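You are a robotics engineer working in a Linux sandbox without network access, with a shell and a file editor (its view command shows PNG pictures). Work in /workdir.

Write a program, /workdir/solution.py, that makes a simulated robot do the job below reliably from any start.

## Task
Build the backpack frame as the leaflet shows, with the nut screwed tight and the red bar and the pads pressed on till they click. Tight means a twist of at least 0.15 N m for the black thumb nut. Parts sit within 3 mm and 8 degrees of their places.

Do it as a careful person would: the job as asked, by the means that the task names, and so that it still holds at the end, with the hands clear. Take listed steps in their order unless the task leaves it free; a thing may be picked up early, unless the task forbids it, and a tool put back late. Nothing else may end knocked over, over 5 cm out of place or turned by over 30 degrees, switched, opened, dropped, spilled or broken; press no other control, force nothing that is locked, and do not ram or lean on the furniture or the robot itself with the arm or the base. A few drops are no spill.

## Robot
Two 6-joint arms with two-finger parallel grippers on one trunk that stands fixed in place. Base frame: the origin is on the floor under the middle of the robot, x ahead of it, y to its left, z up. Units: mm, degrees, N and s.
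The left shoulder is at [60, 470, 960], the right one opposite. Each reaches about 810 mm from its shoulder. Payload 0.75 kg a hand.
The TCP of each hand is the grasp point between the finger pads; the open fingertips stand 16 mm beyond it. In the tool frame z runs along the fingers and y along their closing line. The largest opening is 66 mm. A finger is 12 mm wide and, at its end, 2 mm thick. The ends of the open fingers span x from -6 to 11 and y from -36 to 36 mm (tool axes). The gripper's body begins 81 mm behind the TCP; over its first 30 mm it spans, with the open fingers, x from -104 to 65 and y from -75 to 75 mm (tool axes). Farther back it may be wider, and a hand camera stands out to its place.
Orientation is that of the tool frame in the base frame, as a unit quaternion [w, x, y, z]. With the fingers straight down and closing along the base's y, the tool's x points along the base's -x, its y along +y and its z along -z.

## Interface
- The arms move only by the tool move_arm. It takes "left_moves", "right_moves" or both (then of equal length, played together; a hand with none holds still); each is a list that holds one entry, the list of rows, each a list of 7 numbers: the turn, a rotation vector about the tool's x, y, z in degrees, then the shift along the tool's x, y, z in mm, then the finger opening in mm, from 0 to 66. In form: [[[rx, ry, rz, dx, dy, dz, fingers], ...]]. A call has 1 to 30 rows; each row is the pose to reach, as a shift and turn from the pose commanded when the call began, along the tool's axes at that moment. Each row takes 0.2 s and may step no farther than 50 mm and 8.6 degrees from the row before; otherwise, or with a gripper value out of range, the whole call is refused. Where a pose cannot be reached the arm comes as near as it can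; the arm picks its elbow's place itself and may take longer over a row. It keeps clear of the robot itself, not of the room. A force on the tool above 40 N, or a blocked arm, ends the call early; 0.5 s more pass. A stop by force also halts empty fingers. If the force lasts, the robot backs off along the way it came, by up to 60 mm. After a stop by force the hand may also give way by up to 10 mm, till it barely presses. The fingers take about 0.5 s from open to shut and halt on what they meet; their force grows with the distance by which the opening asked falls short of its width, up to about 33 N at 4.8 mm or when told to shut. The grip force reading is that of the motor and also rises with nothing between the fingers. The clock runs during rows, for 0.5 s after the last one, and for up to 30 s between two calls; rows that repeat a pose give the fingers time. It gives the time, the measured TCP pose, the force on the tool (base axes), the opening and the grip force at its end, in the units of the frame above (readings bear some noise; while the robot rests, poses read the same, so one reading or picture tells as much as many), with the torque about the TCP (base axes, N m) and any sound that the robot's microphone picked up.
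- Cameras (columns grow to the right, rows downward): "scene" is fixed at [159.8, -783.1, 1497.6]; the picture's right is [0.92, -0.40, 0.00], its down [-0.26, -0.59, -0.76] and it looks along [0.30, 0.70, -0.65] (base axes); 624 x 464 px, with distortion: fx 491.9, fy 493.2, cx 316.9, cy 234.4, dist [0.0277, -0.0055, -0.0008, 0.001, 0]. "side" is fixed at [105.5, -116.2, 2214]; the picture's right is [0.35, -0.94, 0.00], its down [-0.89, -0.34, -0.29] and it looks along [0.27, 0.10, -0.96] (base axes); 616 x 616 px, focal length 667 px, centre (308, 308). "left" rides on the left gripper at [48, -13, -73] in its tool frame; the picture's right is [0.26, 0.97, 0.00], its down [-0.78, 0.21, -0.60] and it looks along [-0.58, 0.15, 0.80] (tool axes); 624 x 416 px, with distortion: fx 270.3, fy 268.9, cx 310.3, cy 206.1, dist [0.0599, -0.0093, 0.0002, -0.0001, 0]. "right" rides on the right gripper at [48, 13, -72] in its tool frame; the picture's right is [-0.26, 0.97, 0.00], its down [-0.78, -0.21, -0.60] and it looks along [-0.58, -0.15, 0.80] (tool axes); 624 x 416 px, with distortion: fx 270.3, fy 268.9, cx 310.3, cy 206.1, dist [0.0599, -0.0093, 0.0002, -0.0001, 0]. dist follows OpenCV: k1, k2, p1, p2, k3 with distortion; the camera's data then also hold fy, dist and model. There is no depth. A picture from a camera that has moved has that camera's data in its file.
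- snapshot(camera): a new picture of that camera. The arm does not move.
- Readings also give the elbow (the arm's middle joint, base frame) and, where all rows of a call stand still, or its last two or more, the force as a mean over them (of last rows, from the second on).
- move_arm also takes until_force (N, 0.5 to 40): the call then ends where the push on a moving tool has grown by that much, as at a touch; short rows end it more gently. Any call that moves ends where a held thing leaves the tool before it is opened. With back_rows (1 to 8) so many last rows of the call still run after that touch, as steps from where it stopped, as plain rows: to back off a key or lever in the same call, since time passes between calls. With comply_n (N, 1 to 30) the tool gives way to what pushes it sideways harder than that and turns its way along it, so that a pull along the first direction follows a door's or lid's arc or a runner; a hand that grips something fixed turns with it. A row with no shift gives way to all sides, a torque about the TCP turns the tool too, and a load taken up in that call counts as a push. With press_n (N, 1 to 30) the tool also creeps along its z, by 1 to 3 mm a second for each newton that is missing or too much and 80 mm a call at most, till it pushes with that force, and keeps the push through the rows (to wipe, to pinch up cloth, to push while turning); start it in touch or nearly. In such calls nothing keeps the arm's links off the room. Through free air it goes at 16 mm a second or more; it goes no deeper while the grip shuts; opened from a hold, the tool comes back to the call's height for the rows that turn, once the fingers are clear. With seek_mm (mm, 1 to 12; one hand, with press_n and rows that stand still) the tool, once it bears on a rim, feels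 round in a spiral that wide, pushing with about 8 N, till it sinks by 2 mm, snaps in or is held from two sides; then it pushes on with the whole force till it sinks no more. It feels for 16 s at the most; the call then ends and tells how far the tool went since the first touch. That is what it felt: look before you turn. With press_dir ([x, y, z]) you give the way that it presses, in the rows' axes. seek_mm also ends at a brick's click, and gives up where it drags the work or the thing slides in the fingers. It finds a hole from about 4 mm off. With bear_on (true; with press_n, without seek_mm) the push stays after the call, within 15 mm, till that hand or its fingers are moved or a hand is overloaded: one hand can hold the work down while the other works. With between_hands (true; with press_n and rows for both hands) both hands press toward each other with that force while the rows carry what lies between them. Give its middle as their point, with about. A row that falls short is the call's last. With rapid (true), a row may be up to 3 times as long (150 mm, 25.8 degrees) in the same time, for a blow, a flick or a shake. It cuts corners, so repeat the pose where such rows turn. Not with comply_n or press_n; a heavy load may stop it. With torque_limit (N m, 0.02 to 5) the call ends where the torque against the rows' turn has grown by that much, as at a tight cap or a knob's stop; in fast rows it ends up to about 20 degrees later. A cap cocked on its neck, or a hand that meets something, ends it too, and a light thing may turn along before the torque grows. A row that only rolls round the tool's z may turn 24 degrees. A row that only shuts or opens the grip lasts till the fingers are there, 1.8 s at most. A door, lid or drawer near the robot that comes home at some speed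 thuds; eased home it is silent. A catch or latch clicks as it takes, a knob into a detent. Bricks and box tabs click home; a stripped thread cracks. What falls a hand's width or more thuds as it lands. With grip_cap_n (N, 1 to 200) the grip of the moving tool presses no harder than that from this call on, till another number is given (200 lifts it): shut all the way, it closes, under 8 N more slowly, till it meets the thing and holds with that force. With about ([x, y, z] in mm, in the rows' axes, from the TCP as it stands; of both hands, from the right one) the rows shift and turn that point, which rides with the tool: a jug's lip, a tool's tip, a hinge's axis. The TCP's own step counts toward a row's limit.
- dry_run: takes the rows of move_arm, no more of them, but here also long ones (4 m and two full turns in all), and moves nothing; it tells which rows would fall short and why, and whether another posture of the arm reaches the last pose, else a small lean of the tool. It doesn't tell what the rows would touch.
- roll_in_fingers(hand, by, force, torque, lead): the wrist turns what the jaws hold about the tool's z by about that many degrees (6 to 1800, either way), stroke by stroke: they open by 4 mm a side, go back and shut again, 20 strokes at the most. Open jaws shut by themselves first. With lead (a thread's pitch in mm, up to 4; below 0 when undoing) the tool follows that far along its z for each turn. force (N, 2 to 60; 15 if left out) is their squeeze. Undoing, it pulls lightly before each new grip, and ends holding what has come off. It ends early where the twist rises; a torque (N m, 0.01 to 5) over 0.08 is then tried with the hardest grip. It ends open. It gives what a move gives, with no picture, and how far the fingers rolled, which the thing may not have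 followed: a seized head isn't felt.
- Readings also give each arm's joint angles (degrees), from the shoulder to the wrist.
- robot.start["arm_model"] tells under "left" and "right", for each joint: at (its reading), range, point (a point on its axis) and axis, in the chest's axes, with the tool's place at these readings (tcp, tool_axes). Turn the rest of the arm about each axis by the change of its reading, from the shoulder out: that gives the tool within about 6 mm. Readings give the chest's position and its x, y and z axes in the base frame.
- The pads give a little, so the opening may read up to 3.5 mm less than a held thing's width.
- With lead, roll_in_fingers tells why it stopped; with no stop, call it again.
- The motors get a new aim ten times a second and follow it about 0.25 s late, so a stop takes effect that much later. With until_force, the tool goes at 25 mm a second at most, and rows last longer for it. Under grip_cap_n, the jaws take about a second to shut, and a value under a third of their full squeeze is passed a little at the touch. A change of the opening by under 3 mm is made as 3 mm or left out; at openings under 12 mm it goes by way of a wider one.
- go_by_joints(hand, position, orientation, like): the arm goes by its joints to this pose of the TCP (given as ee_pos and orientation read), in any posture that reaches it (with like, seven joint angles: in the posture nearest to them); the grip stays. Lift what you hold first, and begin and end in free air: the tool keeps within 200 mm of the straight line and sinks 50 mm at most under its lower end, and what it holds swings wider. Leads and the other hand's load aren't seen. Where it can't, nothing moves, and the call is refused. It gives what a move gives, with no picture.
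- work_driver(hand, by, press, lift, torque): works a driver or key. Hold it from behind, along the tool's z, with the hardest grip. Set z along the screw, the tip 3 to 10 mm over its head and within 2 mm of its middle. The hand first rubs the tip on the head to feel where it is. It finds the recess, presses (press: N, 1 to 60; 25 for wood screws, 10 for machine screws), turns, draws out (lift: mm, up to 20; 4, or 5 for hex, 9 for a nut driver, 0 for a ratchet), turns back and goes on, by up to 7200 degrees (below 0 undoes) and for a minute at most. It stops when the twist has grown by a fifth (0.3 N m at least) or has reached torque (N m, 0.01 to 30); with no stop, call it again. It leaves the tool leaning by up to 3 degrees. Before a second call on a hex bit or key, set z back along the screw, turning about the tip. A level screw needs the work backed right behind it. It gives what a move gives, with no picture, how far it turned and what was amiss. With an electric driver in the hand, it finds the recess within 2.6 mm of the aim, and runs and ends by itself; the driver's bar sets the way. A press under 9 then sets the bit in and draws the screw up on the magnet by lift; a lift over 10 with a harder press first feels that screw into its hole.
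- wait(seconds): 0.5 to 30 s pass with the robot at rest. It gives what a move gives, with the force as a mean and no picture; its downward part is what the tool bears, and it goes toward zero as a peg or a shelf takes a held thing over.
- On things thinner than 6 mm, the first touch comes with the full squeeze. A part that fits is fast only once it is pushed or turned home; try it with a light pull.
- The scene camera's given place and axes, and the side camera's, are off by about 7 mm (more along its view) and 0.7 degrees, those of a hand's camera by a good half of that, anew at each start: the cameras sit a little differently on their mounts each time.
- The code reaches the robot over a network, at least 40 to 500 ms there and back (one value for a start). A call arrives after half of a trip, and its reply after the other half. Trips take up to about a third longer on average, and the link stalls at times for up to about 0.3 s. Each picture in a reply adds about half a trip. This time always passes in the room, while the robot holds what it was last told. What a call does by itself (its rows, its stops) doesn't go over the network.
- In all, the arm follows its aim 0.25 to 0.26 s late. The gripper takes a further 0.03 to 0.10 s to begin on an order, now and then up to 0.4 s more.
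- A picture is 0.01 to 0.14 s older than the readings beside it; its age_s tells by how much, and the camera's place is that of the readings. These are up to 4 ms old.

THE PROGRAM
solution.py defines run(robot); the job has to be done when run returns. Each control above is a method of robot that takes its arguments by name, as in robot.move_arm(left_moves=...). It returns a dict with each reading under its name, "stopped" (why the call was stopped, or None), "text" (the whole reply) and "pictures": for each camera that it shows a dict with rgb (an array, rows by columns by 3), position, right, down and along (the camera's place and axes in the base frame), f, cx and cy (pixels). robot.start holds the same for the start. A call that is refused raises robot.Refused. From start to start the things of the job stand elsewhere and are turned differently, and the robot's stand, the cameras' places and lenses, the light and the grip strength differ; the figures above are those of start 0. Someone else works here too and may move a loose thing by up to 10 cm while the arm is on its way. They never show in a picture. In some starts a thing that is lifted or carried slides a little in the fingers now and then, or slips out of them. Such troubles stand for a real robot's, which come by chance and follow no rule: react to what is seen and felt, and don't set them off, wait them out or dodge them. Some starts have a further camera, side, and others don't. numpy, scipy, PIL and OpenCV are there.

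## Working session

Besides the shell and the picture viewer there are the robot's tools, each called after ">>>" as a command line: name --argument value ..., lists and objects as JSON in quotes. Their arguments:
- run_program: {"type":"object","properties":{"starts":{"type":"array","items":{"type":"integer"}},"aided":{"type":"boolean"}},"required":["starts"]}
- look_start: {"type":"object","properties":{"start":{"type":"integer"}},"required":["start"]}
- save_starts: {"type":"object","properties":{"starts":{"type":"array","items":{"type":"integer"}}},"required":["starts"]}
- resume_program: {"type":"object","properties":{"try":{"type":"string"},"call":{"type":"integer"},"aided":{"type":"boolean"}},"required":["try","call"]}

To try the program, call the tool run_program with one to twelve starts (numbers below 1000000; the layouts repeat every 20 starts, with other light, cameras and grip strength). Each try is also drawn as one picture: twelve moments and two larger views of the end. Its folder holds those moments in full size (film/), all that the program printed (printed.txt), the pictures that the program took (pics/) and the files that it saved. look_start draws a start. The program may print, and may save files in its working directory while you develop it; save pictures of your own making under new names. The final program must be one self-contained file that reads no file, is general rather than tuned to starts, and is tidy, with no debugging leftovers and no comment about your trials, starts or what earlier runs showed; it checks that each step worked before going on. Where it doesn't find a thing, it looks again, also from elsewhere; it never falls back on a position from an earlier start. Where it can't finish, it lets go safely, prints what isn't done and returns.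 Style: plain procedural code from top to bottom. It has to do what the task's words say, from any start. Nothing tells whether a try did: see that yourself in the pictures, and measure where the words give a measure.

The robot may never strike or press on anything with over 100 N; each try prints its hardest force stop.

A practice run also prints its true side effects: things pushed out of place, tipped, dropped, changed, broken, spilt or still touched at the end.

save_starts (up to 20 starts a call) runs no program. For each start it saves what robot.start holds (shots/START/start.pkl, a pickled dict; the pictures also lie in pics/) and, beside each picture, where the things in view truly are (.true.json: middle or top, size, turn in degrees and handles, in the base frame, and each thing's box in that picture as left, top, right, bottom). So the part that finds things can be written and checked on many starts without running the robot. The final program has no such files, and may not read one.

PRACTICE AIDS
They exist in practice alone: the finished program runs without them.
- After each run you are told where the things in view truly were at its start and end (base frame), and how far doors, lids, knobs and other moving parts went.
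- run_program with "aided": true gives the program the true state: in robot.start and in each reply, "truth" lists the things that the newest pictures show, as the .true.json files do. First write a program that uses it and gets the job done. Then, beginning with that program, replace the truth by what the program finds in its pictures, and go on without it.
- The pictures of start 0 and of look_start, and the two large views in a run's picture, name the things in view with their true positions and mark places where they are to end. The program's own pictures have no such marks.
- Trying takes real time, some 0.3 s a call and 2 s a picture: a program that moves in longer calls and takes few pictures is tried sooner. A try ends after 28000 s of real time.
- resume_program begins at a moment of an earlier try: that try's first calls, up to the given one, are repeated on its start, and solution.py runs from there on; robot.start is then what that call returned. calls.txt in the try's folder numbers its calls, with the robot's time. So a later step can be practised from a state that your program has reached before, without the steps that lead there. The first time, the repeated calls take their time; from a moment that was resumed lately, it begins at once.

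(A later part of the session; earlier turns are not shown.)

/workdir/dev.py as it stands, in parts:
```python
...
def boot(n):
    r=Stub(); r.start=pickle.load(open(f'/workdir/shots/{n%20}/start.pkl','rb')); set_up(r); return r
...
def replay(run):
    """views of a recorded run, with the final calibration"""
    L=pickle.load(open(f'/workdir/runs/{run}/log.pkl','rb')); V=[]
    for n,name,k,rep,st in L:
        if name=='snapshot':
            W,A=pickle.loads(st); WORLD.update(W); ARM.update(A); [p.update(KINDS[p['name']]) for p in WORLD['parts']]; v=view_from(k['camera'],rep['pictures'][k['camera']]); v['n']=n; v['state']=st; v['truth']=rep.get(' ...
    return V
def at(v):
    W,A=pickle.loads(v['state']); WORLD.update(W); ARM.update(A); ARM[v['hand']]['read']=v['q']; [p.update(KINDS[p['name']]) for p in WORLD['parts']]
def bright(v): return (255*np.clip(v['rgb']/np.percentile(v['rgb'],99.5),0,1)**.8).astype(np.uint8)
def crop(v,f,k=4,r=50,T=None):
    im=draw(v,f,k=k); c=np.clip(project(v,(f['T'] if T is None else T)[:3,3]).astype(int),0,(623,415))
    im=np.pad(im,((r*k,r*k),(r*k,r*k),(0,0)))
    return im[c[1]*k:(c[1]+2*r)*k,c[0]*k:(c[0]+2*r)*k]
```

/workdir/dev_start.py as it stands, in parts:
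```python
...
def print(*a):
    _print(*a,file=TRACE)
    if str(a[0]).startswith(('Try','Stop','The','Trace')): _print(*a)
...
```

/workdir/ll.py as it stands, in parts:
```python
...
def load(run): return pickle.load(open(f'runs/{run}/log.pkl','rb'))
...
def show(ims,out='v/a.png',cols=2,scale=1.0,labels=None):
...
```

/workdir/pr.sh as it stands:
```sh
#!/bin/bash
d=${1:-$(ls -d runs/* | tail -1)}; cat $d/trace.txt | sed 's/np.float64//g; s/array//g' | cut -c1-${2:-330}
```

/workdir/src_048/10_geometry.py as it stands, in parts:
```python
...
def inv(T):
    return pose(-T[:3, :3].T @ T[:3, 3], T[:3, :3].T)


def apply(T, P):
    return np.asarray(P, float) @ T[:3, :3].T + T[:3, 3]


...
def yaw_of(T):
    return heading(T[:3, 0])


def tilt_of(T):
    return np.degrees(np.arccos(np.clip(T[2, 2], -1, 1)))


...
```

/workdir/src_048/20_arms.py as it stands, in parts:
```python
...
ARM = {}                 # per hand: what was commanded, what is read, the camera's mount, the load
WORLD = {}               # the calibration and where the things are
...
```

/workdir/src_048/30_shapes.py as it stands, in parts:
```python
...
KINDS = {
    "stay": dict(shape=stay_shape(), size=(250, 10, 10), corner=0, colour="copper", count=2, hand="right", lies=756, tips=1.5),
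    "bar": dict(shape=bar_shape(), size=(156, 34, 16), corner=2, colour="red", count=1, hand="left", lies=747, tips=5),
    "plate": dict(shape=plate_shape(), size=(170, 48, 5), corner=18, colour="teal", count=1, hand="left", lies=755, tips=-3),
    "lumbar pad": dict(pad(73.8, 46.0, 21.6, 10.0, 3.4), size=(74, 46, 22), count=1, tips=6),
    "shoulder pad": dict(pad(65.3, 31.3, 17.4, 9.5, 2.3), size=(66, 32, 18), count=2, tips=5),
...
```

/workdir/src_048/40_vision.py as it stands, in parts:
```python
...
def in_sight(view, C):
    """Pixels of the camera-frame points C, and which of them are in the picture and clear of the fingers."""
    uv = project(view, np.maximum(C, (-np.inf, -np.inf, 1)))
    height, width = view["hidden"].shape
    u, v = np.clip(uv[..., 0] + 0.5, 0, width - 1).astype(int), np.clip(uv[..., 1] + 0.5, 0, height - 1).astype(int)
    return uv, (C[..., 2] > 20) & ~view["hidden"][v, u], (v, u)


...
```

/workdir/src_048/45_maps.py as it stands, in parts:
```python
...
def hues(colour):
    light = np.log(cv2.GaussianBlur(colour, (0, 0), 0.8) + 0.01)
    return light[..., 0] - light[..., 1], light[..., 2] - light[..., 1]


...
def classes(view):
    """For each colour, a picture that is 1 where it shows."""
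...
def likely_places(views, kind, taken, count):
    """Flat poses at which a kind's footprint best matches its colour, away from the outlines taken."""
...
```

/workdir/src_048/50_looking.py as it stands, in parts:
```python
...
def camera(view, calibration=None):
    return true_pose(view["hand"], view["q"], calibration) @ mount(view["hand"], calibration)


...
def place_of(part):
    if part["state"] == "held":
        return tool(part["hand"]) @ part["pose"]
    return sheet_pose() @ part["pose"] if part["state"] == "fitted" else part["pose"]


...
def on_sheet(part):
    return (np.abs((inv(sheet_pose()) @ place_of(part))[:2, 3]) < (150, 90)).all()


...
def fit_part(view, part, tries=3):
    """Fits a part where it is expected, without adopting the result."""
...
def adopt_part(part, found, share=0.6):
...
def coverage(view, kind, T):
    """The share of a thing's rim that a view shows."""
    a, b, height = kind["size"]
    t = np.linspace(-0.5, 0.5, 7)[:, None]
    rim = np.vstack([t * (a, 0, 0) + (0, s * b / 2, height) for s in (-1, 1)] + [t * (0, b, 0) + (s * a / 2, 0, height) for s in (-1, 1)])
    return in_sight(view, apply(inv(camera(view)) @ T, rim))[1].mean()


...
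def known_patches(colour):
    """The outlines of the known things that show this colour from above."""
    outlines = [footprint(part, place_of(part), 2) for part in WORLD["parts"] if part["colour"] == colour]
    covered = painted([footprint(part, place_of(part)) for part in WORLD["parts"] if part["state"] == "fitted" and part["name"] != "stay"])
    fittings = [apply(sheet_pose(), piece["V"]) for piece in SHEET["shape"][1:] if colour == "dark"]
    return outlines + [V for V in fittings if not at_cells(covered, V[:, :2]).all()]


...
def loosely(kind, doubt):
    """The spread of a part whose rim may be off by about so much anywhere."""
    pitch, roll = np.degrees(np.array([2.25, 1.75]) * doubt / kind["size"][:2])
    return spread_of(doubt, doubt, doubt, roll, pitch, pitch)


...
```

View /workdir/v/a.png

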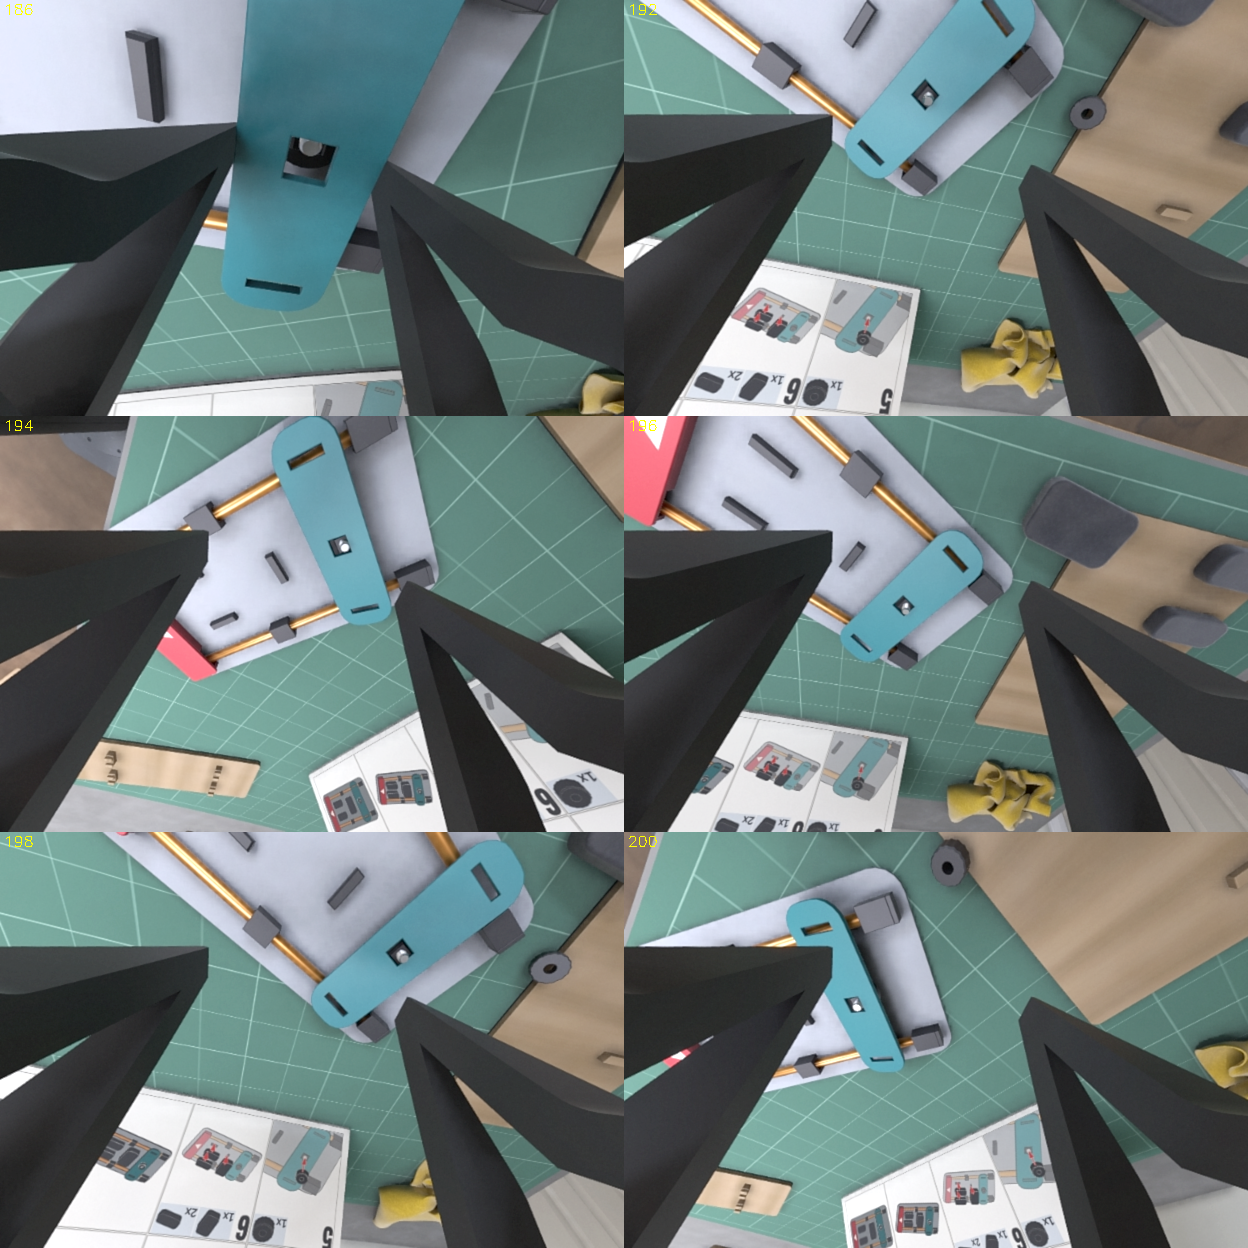

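```bash
cd /workdir && cat > t.py <<'E'
exec(open('dev.py').read()); boot(18)
V=replay('048_start98'); 
vs=[v for v in V if v['n'] in (192,194)]; at(vs[1]); kind=KINDS['plate']
P=likely_places(vs,kind,known_patches('teal'),4); print([ (T[:3,3],yaw_of(T)) for T in P])
ims=[]
for T in P[:1]:
    part = dict(kind, name='plate', state="loose", pose=T, spread=loosely(kind, 4))
    for v in vs:
        f=fit_part(v,part); print(coverage(v,kind,T),f and (f['met'],f['share'],f['x'])); adopt_part(part,f); ims.append(crop(v,f,3,110))
    print(part['pose'][:3,3],tilt_of(part['pose']))
ll.show(ims)
E
python t.py
```

```text
[]Traceback (most recent call last):
  File "/workdir/t.py", line 11, in <module>
    ll.show(ims)
    ~~~~~~~^^^^^
  File "/workdir/ll.py", line 15, in show
    h=max(i.shape[0] for i in ims); w=max(i.shape[1] for i in ims); rows=(len(ims)+cols-1)//cols
ValueError: max() iterable argument is empty
```

View /workdir/v/a.png

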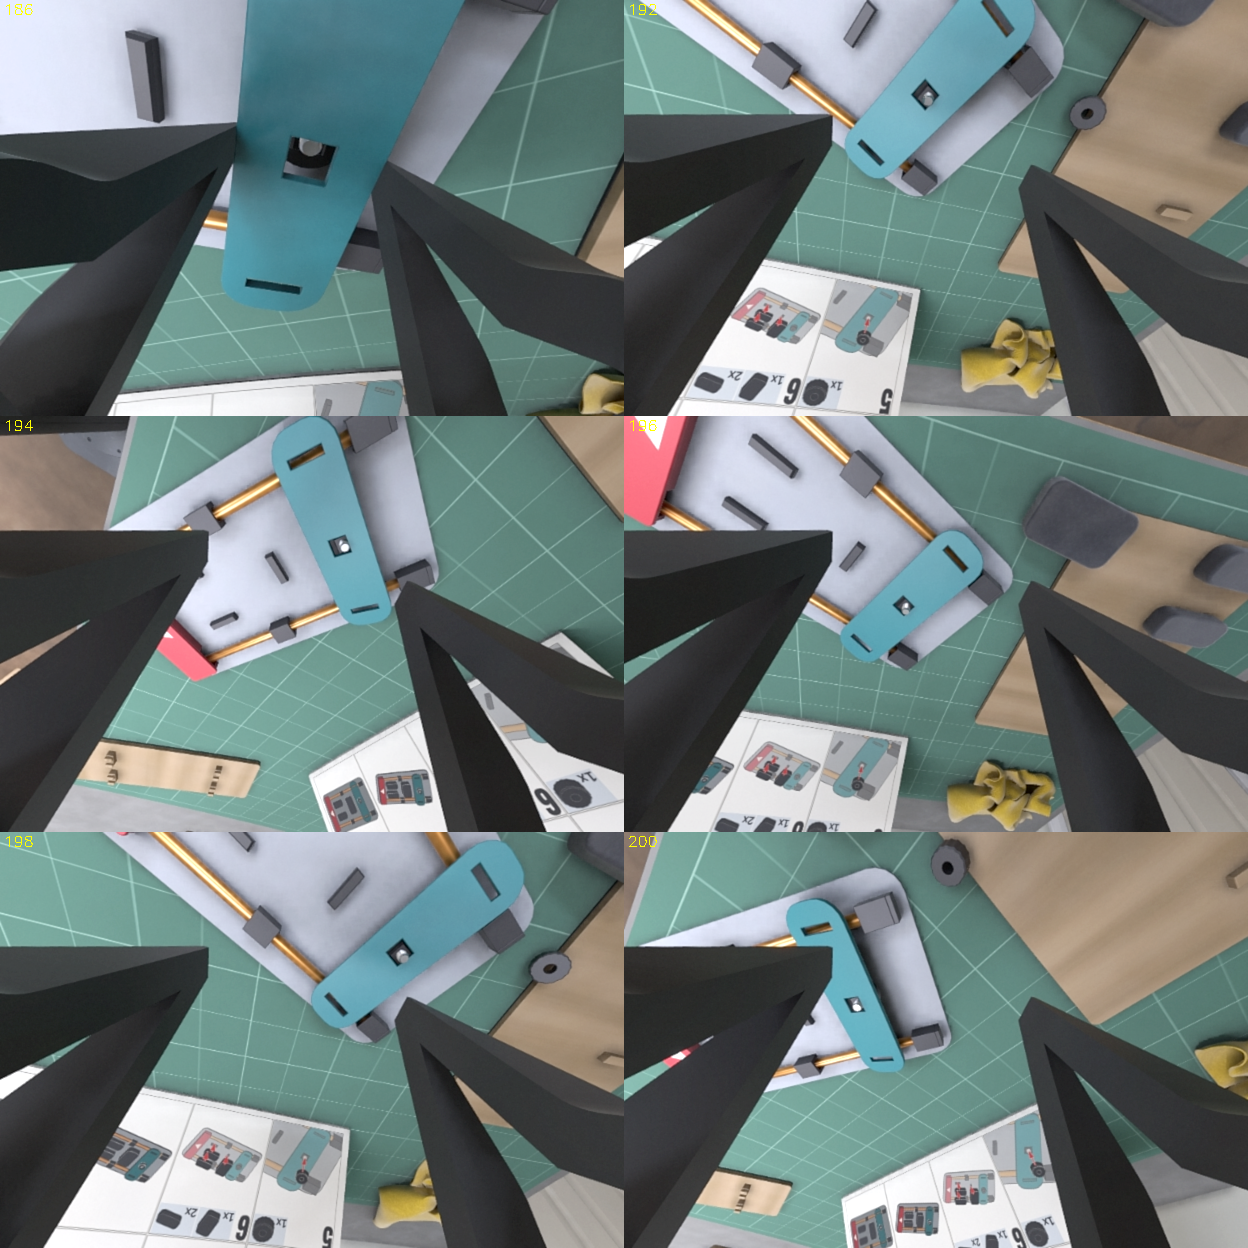

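```bash
cd /workdir && cat > t.py <<'E'
exec(open('dev.py').read()); boot(18)
V=replay('048_start98'); 
vs=[v for v in V if v['n'] in (192,194,196)]; at(vs[1]); kind=KINDS['plate']
print(ARM['left']['gains'])
for v,(x,y) in zip(vs,((330,70),(320,100),(310,180))):
    a,b=hues(v['colour']); print(a[y-4:y+4,x-4:x+4].mean(),b[y-4:y+4,x-4:x+4].mean(), 'mat',np.median(a[classes(v)['mat']]),np.median(b[classes(v)['mat']]))
ll.show([np.dstack([classes(v)['teal']*255,classes(v)['mat']*120,v['hidden']*100]).astype(np.uint8) for v in vs]+[bright(v) for v in vs],cols=3,scale=0.66)
E
python t.py
```

```text
[ 1.03  1.00  0.90]
-0.48350704 0.007821519 mat -0.3718701 -0.17881462
-0.42950696 0.00089560146 mat -0.36962342 -0.17872979
-0.5533832 0.004843462 mat -0.36891842 -0.17779207
```

View /workdir/v/a.png

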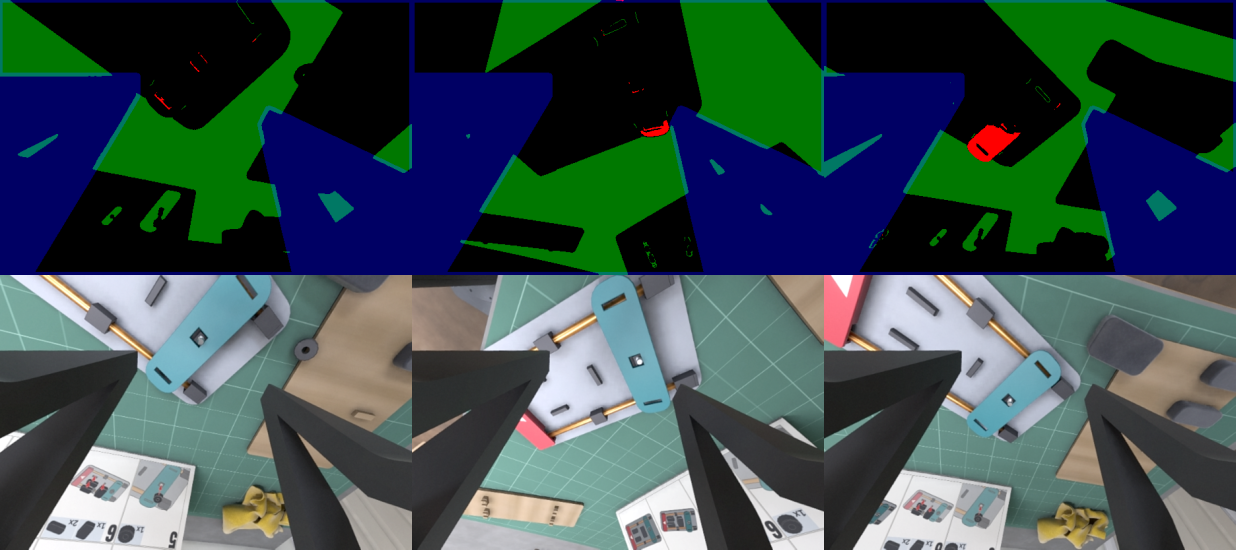

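```bash
cd /workdir && cat > t10.py <<'E'
exec(open('dev.py').read()); boot(18)
import os
rows={}
for d in sorted(glob.glob('runs/04[258]_*')+glob.glob('runs/03[59]_*')):
    try: V=replay(d[5:])
    except Exception as e: print(d,e); continue
    for v in V[::2]:
        at(v)
        if len(WORLD['parts'])<7 or v['hand']!='left': continue
        a,b=hues(v['colour']); C=classes(v)
        light = v["colour"].mean(2); g=light[C['ground']&~v['hidden']]; light=light/(np.percentile(g,65) if len(g)>3000 else .6)
        for p in WORLD['parts']:
            if p['state']=='held' or p['name']=='stay': continue
            L,Wd,H=p['size']
            us=np.array([-.3,-.22,.22,.3])*L; vs_=np.array([-.15,.15])*Wd
            if p['name']=='nut': us=np.array([-.33,.33])*L
            P=np.array([(u,w,H) for u in us for w in vs_]); Cc=apply(inv(camera(v))@place_of(p),P)
            uv,seen,px=in_sight(v,Cc)
            if seen.all() and not ARM['left']['holds'] and np.linalg.norm(Cc,axis=1).max()<380:
                rows.setdefault(p['name'],[]).append((np.median(a[px]),np.median(b[px]),np.median(light[px]),C[p['colour']][px].mean(),on_sheet(p),int(d[5:8]),int(d.split('start')[1]),v['n'],C['darker'][px].mean()))
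pickle.dump(rows,open('hues.pkl','wb'))
for k,r in rows.items():
    r=np.array(r); print(k,len(r),'pass',r[:,3].mean()); 
    for j in range(3): print('  ',np.percentile(r[:,j],[0,1,5,25,50,75,95,99,100]))
E
python t10.py
```

```text
nut 268 pass 0.9057835820895522
   [-0.29 -0.25 -0.17 -0.00  0.01  0.02  0.03  0.08  0.17]
   [-0.28 -0.15 -0.07 -0.02 -0.02 -0.01 -0.00  0.00  0.01]
   [ 0.18  0.37  0.46  0.56  0.63  0.77  0.95  1.20  1.32]
bar 224 pass 0.9520089285714286
   [ 0.51  0.51  0.62  0.87  0.96  1.04  1.18  1.20  1.23]
   [ 0.01  0.01  0.03  0.06  0.08  0.10  0.13  0.14  0.15]
   [ 0.90  0.98  1.08  1.26  1.35  1.44  1.58  1.62  1.68]
plate 28 pass 0.7544642857142857
   [-0.93 -0.92 -0.90 -0.79 -0.72 -0.61 -0.55 -0.51 -0.49]
   [-0.02 -0.01 -0.00  0.01  0.01  0.02  0.02  0.03  0.03]
   [ 0.81  0.82  0.82  0.90  0.99  1.04  1.10  1.19  1.22]
lumbar pad 101 pass 0.9381188118811881
   [-0.17 -0.03 -0.01 -0.00  0.01  0.01  0.02  0.02  0.02]
   [-0.08 -0.03 -0.02 -0.01 -0.00  0.01  0.03  0.03  0.03]
   [ 0.35  0.38  0.43  0.51  0.89  1.09  1.41  1.49  1.60]
shoulder pad 157 pass 0.8765923566878981
   [-0.02 -0.02 -0.01 -0.00  0.00  0.01  0.02  0.09  0.10]
   [-0.15 -0.14 -0.03 -0.01 -0.01  0.01  0.03  0.03  0.04]
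   [ 0.32  0.34  0.37  0.48  0.94  1.22  1.54  1.61  1.66]
```

```bash
cd /workdir && python - <<'E'
import pickle,numpy as np
np.set_printoptions(suppress=True,precision=2,linewidth=160)
rows=pickle.load(open('hues.pkl','rb'))
for k in ('nut','lumbar pad','shoulder pad'):
    r=np.array(rows[k])
    for s in (0,1):
        q=r[r[:,4]==s]; print(k,'on sheet' if s else 'off',len(q),np.percentile(q[:,2],[0,5,25,50,75,90,95,100]),'dark',q[:,3].mean(),'darker',q[:,8].mean())
E
./pr.sh runs/048_start95 220 | sed -n '/checkpoint job7/,$p' | head -60
```

```text
nut off 64 [0.34 0.47 0.54 0.58 0.68 0.97 1.   1.32] dark 0.8203125 darker 0.79296875
nut on sheet 204 [0.18 0.45 0.57 0.68 0.77 0.86 0.88 1.21] dark 0.9325980392156863 darker 0.9154411764705882
lumbar pad off 32 [0.35 0.39 0.45 0.48 0.54 0.77 1.13 1.6 ] dark 0.92578125 darker 0.921875
lumbar pad on sheet 69 [0.47 0.52 0.86 1.   1.15 1.27 1.4  1.49] dark 0.9438405797101449 darker 0.3804347826086957
shoulder pad off 76 [0.32 0.35 0.39 0.47 0.56 0.7  0.82 1.18] dark 0.9786184210526315 darker 0.9605263157894737
shoulder pad on sheet 81 [0.64 1.02 1.12 1.22 1.35 1.54 1.58 1.66] dark 0.7808641975308642 darker 0.05401234567901234
checkpoint job7 530 t 1058.7
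   533 again shoulder pad 61 0.81 [ 1.6 -0.4 -0.9  1.1  1.3 -0.2] 1.9 [ 377.7  471.2  750.9]/162.2/30.3 | [457, 86, 753]/-126/0 [377, 466, 757]/163/0
   540 grip miss [ 0.8  1.1  0.3] open 48 lean 30 w 35.2 q5 126
   542 held True 121 0.71 [ 1.0 -1.3 -8.9 -0.0 -0.4 -0.3] X [ 9.8 -1.2 28.9] [ 0.5  0.0] w 35.2 | [457, 86, 753]/-126/0 [378, 466, 803]/162/0
   < 544 move_arm ['stopped in row 9 (left hand): the held thing left the tool; the commanded pose is now the measured one'] w 0.0 65.5
Trying again: the shoulder pad slipped out of the fingers
  survey left 2 
     shoulder pad [ 384.0  310.4  743.1]/16.9/2.2 0.93
   555 again shoulder pad 71 0.97 [ 0.0 -0.3 -1.7  0.7 -0.0  0.4] 1.7 [ 384.1  310.2  741.4]/17.4/2.6 | [457, 86, 753]/-126/0 [385, 310, 749]/-163/180
   558 grip miss [ 1.4  0.9  0.2] open 48 lean 0 w 30.8 q5 -45
   560 held True 114 0.89 [-0.3  0.2 -2.5  0.2 -1.7  0.1] X [  2.5   0.2  25.3] [ 0.0 -0.2] w 30.8 | [457, 86, 753]/-126/0 [385, 309, 798]/-163/180
   562 sheet True 99 0.91 [ 0.2  0.3 -0.1 -0.0  0.0  0.2] -> [ 470.9  152.4  742.8 -125.2] [470, 152, 755]/-125/0
   562 held True 118 0.91 [ 0.1  0.1 -0.3  0.4  0.0  0.1] X [  2.5   0.3  25.6] [ 0.0 -0.6] w 30.8 | [457, 86, 753]/-126/0 [411, 117, 799]/54/180
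      off [ 1.0 -1.0 45.7  0.3 -0.1 -0.0]
   565 sheet True 69 0.88 [ 0.3 -0.3 -0.1 -0.0  0.0 -0.1] -> [ 470.6  152.2  742.8 -125.2] [470, 152, 755]/-125/0
   565 held True 106 0.82 [ 0.0  0.1  0.0  0.2 -0.0  0.2] X [  2.5   0.4  25.6] [ 0.1 -0.8] w 30.8 | [457, 86, 753]/-126/0 [413, 116, 765]/54/179
      off [ 0.3  0.6 12.5  0.3 -0.3 -0.1]
   570 lowered [ 0.2  1.4  8.1  0.4  0.2 -0.4] F [-4.5  4.4 13.7] q5 78
Trying again: the shoulder pad did not click
   574 held True 114 0.91 [-0.0 -0.2 -3.6 -0.1  0.1 -0.0] X [  2.5   0.3  29.1] [-0.1 -0.7] w 30.8 | [457, 86, 753]/-126/0 [414, 114, 797]/54/180
   576 sheet True 104 0.92 [-0.1  0.5 -0.1 -0.0  0.0  0.0] -> [ 471.1  151.9  742.8 -125.2] [471, 152, 755]/-125/0
   576 held True 114 0.91 [-0.1  0.0  0.2  0.1  0.3 -0.1] X [  2.6   0.3  28.9] [-0.4 -0.7] w 30.8 | [457, 86, 753]/-126/0 [412, 117, 800]/54/179
      off [ 0.4 -0.9 47.6 -0.0  0.3 -0.3]
   578 sheet True 69 0.88 [-0.2 -0.2  0.1 -0.0  0.0  0.1] -> [ 471.1  152.0  742.8 -125.2] [471, 152, 755]/-125/0
   578 held True 108 0.87 [ 0.1  0.1 -0.1  0.1 -0.1  0.3] X [  2.5   0.4  29.0] [-0.3 -0.8] w 30.8 | [457, 86, 753]/-126/0 [412, 116, 765]/55/179
      off [ 0.7 -0.2 12.2  0.2 -0.1  0.1]
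   580 lowered [ 0.6  0.9  7.8  0.7 -0.2  0.0] F [-3.5  4.4 15.5] q5 79
Trying again: the shoulder pad did not click
   584 held True 121 0.93 [-0.1 -0.0  2.3  0.1 -0.0 -0.0] X [  2.6   0.4  26.7] [-0.3 -1.0] w 30.8 | [457, 86, 753]/-126/0 [413, 115, 802]/55/180
   586 sheet True 105 0.91 [ 0.6  0.0  0.2 -0.0  0.0  0.0] -> [ 470.8  151.6  742.9 -125.1] [471, 152, 755]/-125/0
   586 held True 114 0.89 [-0.0 -0.0  0.0 -0.1  0.1 -0.1] X [  2.6   0.3  26.6] [-0.3 -0.9] w 30.8 | [457, 86, 753]/-126/0 [413, 116, 800]/54/179
      off [-0.3  0.1 47.8 -0.0  0.2 -0.5]
   590 sheet True 68 0.89 [-0.5  0.2  0.1 -0.0  0.0  0.1] -> [ 471.1  151.7  742.9 -125.1] [471, 152, 755]/-125/0
   590 held True 107 0.84 [-0.0  0.2  0.1  0.3  0.1  0.1] X [  2.6   0.5  26.5] [-0.5 -1.1] w 30.8 | [457, 86, 753]/-126/0 [412, 116, 765]/55/179
      off [ 0.1 -0.7 12.0  0.2  0.1  0.1]
   597 lowered [ 0.6  1.5  7.9  0.3 -0.4  0.1] F [-3.6  4.1 16.5] q5 79
Trying again: the shoulder pad did not click
   603 release [  -8.5 -133.4   -1.4]/5.0/0.5
  laid down shoulder pad [ 368.0  236.0  739.9]/-120.0/0.0
Trying again: the shoulder pad does not go on from this grip
   607 again shoulder pad 69 0.94 [ 0.1 -0.9  1.3  1.7  2.2 -0.3] 1.6 [ 367.2  236.3  741.3]/-120.3/2.8 | [458, 85, 753]/-126/0 [367, 235, 749]/60/180
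   610 grip miss [ 2.0  1.7  0.3] open 48 lean 0 w 31.1 q5 80
   612 held True 121 0.86 [ 1.0  0.4 -2.8  0.7 -2.3  0.5] X [  4.3   0.4  21.8] [ 0.2 -0.7] w 31.1 | [458, 85, 753]/-126/0 [366, 235, 798]/60/180
   614 sheet True 98 0.91 [-0.3  0.2  0.0 -0.0  0.0  0.1] -> [ 471.5  151.7  743.0 -125.0] [471, 152, 755]/-125/0
   614 held True 127 0.90 [ 0.0 -0.1 -0.1  0.2  0.0 -0.1] X [  4.3   0.3  21.9] [ 0.2 -1.0] w 31.1 | [458, 85, 753]/-126/0 [413, 117, 799]/55/179
      off [-0.1 -0.9 46.5  0.1  0.2 -0.0]
   617 sheet True 61 0.89 [ 0.1  0.2 -0.1 -0.0  0.0 -0.0] -> [ 471.6  151.5  742.9 -125.1] [471, 152, 755]/-125/0
   617 held True 117 0.83 [-0.0  0.1  0.1  0.1  0.1  0.2] X [  4.3   0.5  21.8] [ 0.0 -1.1] w 31.1 | [458, 85, 753]/-126/0 [413, 116, 765]/55/179
      off [-0.2 -0.5 12.2  0.3  0.1  0.2]
   624 lowered [-0.1  1.7  8.0  0.6  0.3  0.1] F [-4.3  5.8 15.2] q5 78
Trying again: the shoulder pad did not click
   628 held True 129 0.92 [ 0.2 -0.2 -0.2 -0.2 -0.4 -0.1] X [  4.2   0.3  22.0] [ 0.4 -0.9] w 31.1 | [458, 85, 753]/-126/0 [414, 114, 800]/54/179
   630 sheet True 101 0.92 [ 0.3  0.3  0.1 -0.0  0.0 -0.0] -> [ 471.7  151.0  743.0 -125.1] [471, 151, 755]/-125/0
   630 held True 128 0.91 [-0.1  0.0  0.3  0.1  0.3 -0.1] X [  4.3   0.4  21.7] [ 0.1 -1.0] w 31.1 | [458, 85, 753]/-126/0 [413, 117, 799]/54/179
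      off [-0.8 -1.9 46.4 -0.1  0.2 -0.4]
   633 sheet True 58 0.90 [ 0.1 -0.1  0.0 -0.0  0.0  0.1] -> [ 471.7  150.9  743.0 -125.0] [471, 151, 755]/-125/0
   633 held True 116 0.82 [-0.0  0.1  0.1  0.1  0.1  0.3] X [  4.3   0.5  21.7] [ 0.0 -1.2] w 31.1 | [458, 85, 753]/-126/0 [413, 116, 764]/55/179
      off [ 0.1 -0.2 11.6 -0.1 -0.3  0.2]
   638 lowered [ 0.7  1.9  8.3  0.4 -0.0  0.0] F [-3.8  3.4 15.2] q5 78
Trying again: the shoulder pad did not click
```

```bash
cd /workdir && ls && wc -l src/*.py && cat mk.sh && cat src/45_maps.py
```

```text
M.pkl
__pycache__
an.sh
ba.py
cal_fing.py
cal_kin.py
cal_sheet.py
dev.py
dev_start.py
drop.py
drop_23.pkl
drop_34.pkl
drop_41.pkl
drop_45.pkl
drop_46.pkl
drop_52.pkl
drop_59.pkl
e1.py
exp.py
exp0.py
explore_lib.py
fakeplan.py
fitparts.py
heldpads.pkl
hue.npy
hues.pkl
kin.pkl
kin.py
ll.py
mk.sh
mkstate.py
models0.py
montage.py
none.py
pics
plan1.py
pr.sh
runs
sheetT.pkl
sheetT2.pkl
shots
solution.py
src
src_025
src_028
src_039
src_045
src_048
src_old
st.pkl
start0
stayviews.pkl
sub.py
t.py
t1.py
t10.py
t2.py
t3.py
t4.py
t5.py
t5b.py
t6.py
t7.py
t8.py
t9.py
t_collect.py
t_drop.py
t_wb.py
v
vis0.py
x004.pkl
xlib.py
  104 src/10_geometry.py
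  239 src/20_arms.py
  112 src/30_shapes.py
  183 src/40_vision.py
  127 src/45_maps.py
  203 src/50_looking.py
  152 src/60_survey.py
   89 src/65_planning.py
  221 src/70_grasping.py
  415 src/80_steps.py
   85 src/90_run.py
 1930 total
#!/bin/bash
# usage: mk.sh [exp.py [state.pkl]]
cat src/*.py > solution.py
if [ -n "$2" ]; then python - "$2" >> solution.py <<'P'
import pickle,sys,zlib,base64
n,s=pickle.load(open(sys.argv[1],'rb')); print('CALL0=%d\nSTATE=%r'%(n,base64.b64encode(zlib.compress(s)))); print('resume at call',n,file=sys.stderr)
P
fi
if [ -n "$1" ]; then cat dev_start.py $1 >> solution.py; fi
python -m py_compile solution.py
# ---------------------------------------------------------------- the table seen from above

CELL, MAP_CORNER, MAP_SIZE = 2.0, np.array([200.0, -760.0]), (350, 760)
MAP_XY = np.stack(np.meshgrid(*map(np.arange, MAP_SIZE), indexing="ij"), -1) * CELL + MAP_CORNER
TABLE, BOARD = 740.0, 8.0    # the height of the mat, and the thickness of the boards on it
MAT_HUE = (-0.37, -0.18)     # log(red / green) and log(blue / green) where the sheet is grey


def hues(colour):
    light = np.log(cv2.GaussianBlur(colour, (0, 0), 0.8) + 0.01)
    return light[..., 0] - light[..., 1], light[..., 2] - light[..., 1]


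def white_balance(view, fingers):
    """The gains that give the mat its usual hue; the grey fingers tell roughly what it looks like in this camera."""
    hue, light = np.dstack(hues(view["colour"])), view["colour"].mean(2)
    expected = np.median(hue[smoothed(fingers, cv2.MORPH_ERODE, 15) & (light < 0.45)], 0) + (-0.4, -0.15)
    mat = (np.abs(hue - expected) < (0.2, 0.2)).all(2) & (light > 0.25)
    a, b = MAT_HUE - (np.median(hue[mat], 0) if mat.sum() > 2000 else expected)
    return np.exp([a, 0, b])


def classes(view):
    """For each colour, a picture that is 1 where it shows."""
    if "classes" not in view:
        a, b = hues(view["colour"])
        mat = (a > -0.6) & (a < -0.16) & (b > -0.35) & (b < -0.04)
        wood = (a > 0.08) & (a < 0.34) & (b > -0.46) & (b < -0.15)
        light = view["colour"].mean(2)
        ground = light[(mat | wood) & ~view["hidden"]]
        light = light / (np.percentile(ground, 65) if len(ground) > 3000 else 0.6)
        grey = np.hypot(a - 0.01, b - 0.02) < 0.15
        copper = cv2.morphologyEx(np.uint8((a > 0.1) & (a < 0.75) & (b < -0.5)), cv2.MORPH_CLOSE, np.ones((7, 7)))
        dark = grey & (light < 1.4) | (light < 0.33) & (np.abs(a) < 0.5) & ~mat
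        view["classes"] = dict(mat=mat, wood=wood & (light > 0.5), ground=mat | wood, sheet=grey & (light > 1.05), copper=copper,
                               red=(a > 0.6) & (b > -0.25), teal=(a < -0.6) & (b > -0.12), dark=dark, darker=dark & (light < 0.95))
    return view["classes"]


def from_above(view, colour, z):
    """The maps of where a view shows the level z, and of where it shows that colour there."""
    T = np.float32(inv(camera(view)) @ pose((0, 0, z)))
    _, seen, pixels = in_sight(view, np.float32(MAP_XY) @ T[:3, :2].T + T[:3, 3])
    return np.uint8([seen, seen & classes(view)[colour][pixels]])


def agreed(views, colour, levels, share, unseen):
    """The map of where more than that share of the views show a colour; unseen stands where none shows anything."""
    seen, shown = sum(from_above(view, colour, z) for view in views for z in levels)
    return np.where(seen > 0, shown > share * seen, unseen)


def footprint(kind, T, grow=0.0):
    a, b, _ = kind["size"]
    return apply(T, ring(a + 2 * grow, b + 2 * grow, max(kind["corner"] + grow, 0), 0))[:, :2]


def painted(outlines):
    """A map that is set inside the convex outlines."""
    image = np.zeros(MAP_SIZE, np.uint8)
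    for points in outlines:
        cells = np.round((np.asarray(points)[:, :2] - MAP_CORNER) / CELL)[:, ::-1].astype(np.int32)
        cv2.fillConvexPoly(image, cv2.convexHull(cells), 1)
    return image > 0


def at_cells(image, xy):
    cells = np.clip(np.round((xy - MAP_CORNER) / CELL).astype(int), 0, np.subtract(MAP_SIZE, 1))
    return image[cells[..., 0], cells[..., 1]]


def likely_places(views, kind, taken, count):
    """Flat poses at which a kind's footprint best matches its colour, away from the outlines taken."""
    a, b, height = kind["size"]
    levels = [kind["lies"] + height * share for share in ((0.3, 0.7) if height > 10 else (0.8,))]
    sheet, shown = painted([] if kind is SHEET else [footprint(SHEET, sheet_pose())]), agreed(views, kind["colour"], levels, 0.7, 0.3)
    if kind["colour"] == "dark":
        shown = np.where(sheet, agreed(views, "darker", levels, 0.7, 0.3), shown)
    shown = np.float32(np.where(painted(taken), 0, shown))
    bare = np.maximum(agreed(views, "ground", levels, 0.3, 0.5), sheet)
    crowded = np.float32(np.maximum(shown, 0.7 - 0.7 * bare))
    reach = int(np.hypot(a, b) / 2 / CELL) + 8
    x, y = np.mgrid[-reach:reach + 1, -reach:reach + 1] * CELL
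    best, best_yaw = np.full(MAP_SIZE, -1.0), np.zeros(MAP_SIZE)
    for yaw in np.arange(0, 180, 180 if a == b else np.clip(np.degrees(0.5 * b / a), 2, 8)):
        c, s, r = np.cos(np.radians(yaw)), np.sin(np.radians(yaw)), kind["corner"]
        out = np.hypot(np.maximum(np.abs(c * x + s * y) - a / 2 + r, 0), np.maximum(np.abs(c * y - s * x) - b / 2 + r, 0)) - r
        inside, around = out <= 0, (out > 3) & (out < 11)
        score = cv2.filter2D(shown, -1, np.float32(inside / inside.sum())) - cv2.filter2D(crowded, -1, np.float32(around / around.sum()))
        best, best_yaw = np.maximum(score, best), np.where(score > best, yaw, best_yaw)
    best[np.linalg.norm(MAP_XY - ARM[views[0]["hand"]]["shoulder"][:2], axis=2) > 800] = -1
    places = []
    while len(places) < count and best.max() > 0.3:
        cell = np.unravel_index(best.argmax(), MAP_SIZE)
        places.append(flat(*MAP_XY[cell], kind["lies"], best_yaw[cell]))
        best[painted([footprint(kind, places[-1], min(8, 0.3 * b))])] = -1
    return places


def smoothed(image, operation, size):
    return cv2.morphologyEx(np.uint8(image), operation, cv2.getStructuringElement(cv2.MORPH_ELLIPSE, (size, size))) > 0


def patches(image, least):
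    """The points of each connected patch of at least that area."""
    count, labels = cv2.connectedComponents(np.uint8(image))
    return [MAP_XY[labels == k] for k in range(1, count) if (labels == k).sum() * CELL ** 2 >= least]


def room_in(image):
    """For each cell, how far it is to the nearest set one."""
    return CELL * cv2.distanceTransform(np.uint8(~image), cv2.DIST_L2, 5)


def map_table(views):
    """Maps the mat, the boards on it, and whatever else a sliding sheet would hit."""
    green = agreed(views, "mat", [TABLE], 0.3, 0.5)
    mat = painted([np.vstack(patches(smoothed(green == 1, cv2.MORPH_OPEN, 7), 4000))])
    wood = smoothed(agreed(views, "wood", [TABLE + BOARD], 0.5, 0), cv2.MORPH_OPEN, 5) & (room_in(~mat) > 16)
    boards = painted([cv2.boxPoints(cv2.minAreaRect(np.float32(points))) for points in patches(smoothed(wood, cv2.MORPH_CLOSE, 31), 8000)])
    movable = painted([footprint(SHEET, sheet_pose(), 12)] + [footprint(part, part["pose"], 14) for part in WORLD["parts"]])
    behind = MAP_XY[..., 0] > sheet_pose()[0, 3]
    other = smoothed(np.where(behind, green < 1, (green == 0) & (room_in(~mat) > 8)) & ~movable, cv2.MORPH_OPEN, 9)
    WORLD.update({"mat": mat, "by boards": room_in(boards) < 6, "fixed": boards | other,
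                  "room aloft": room_in(other & mat & (room_in(boards) > 25))})
```

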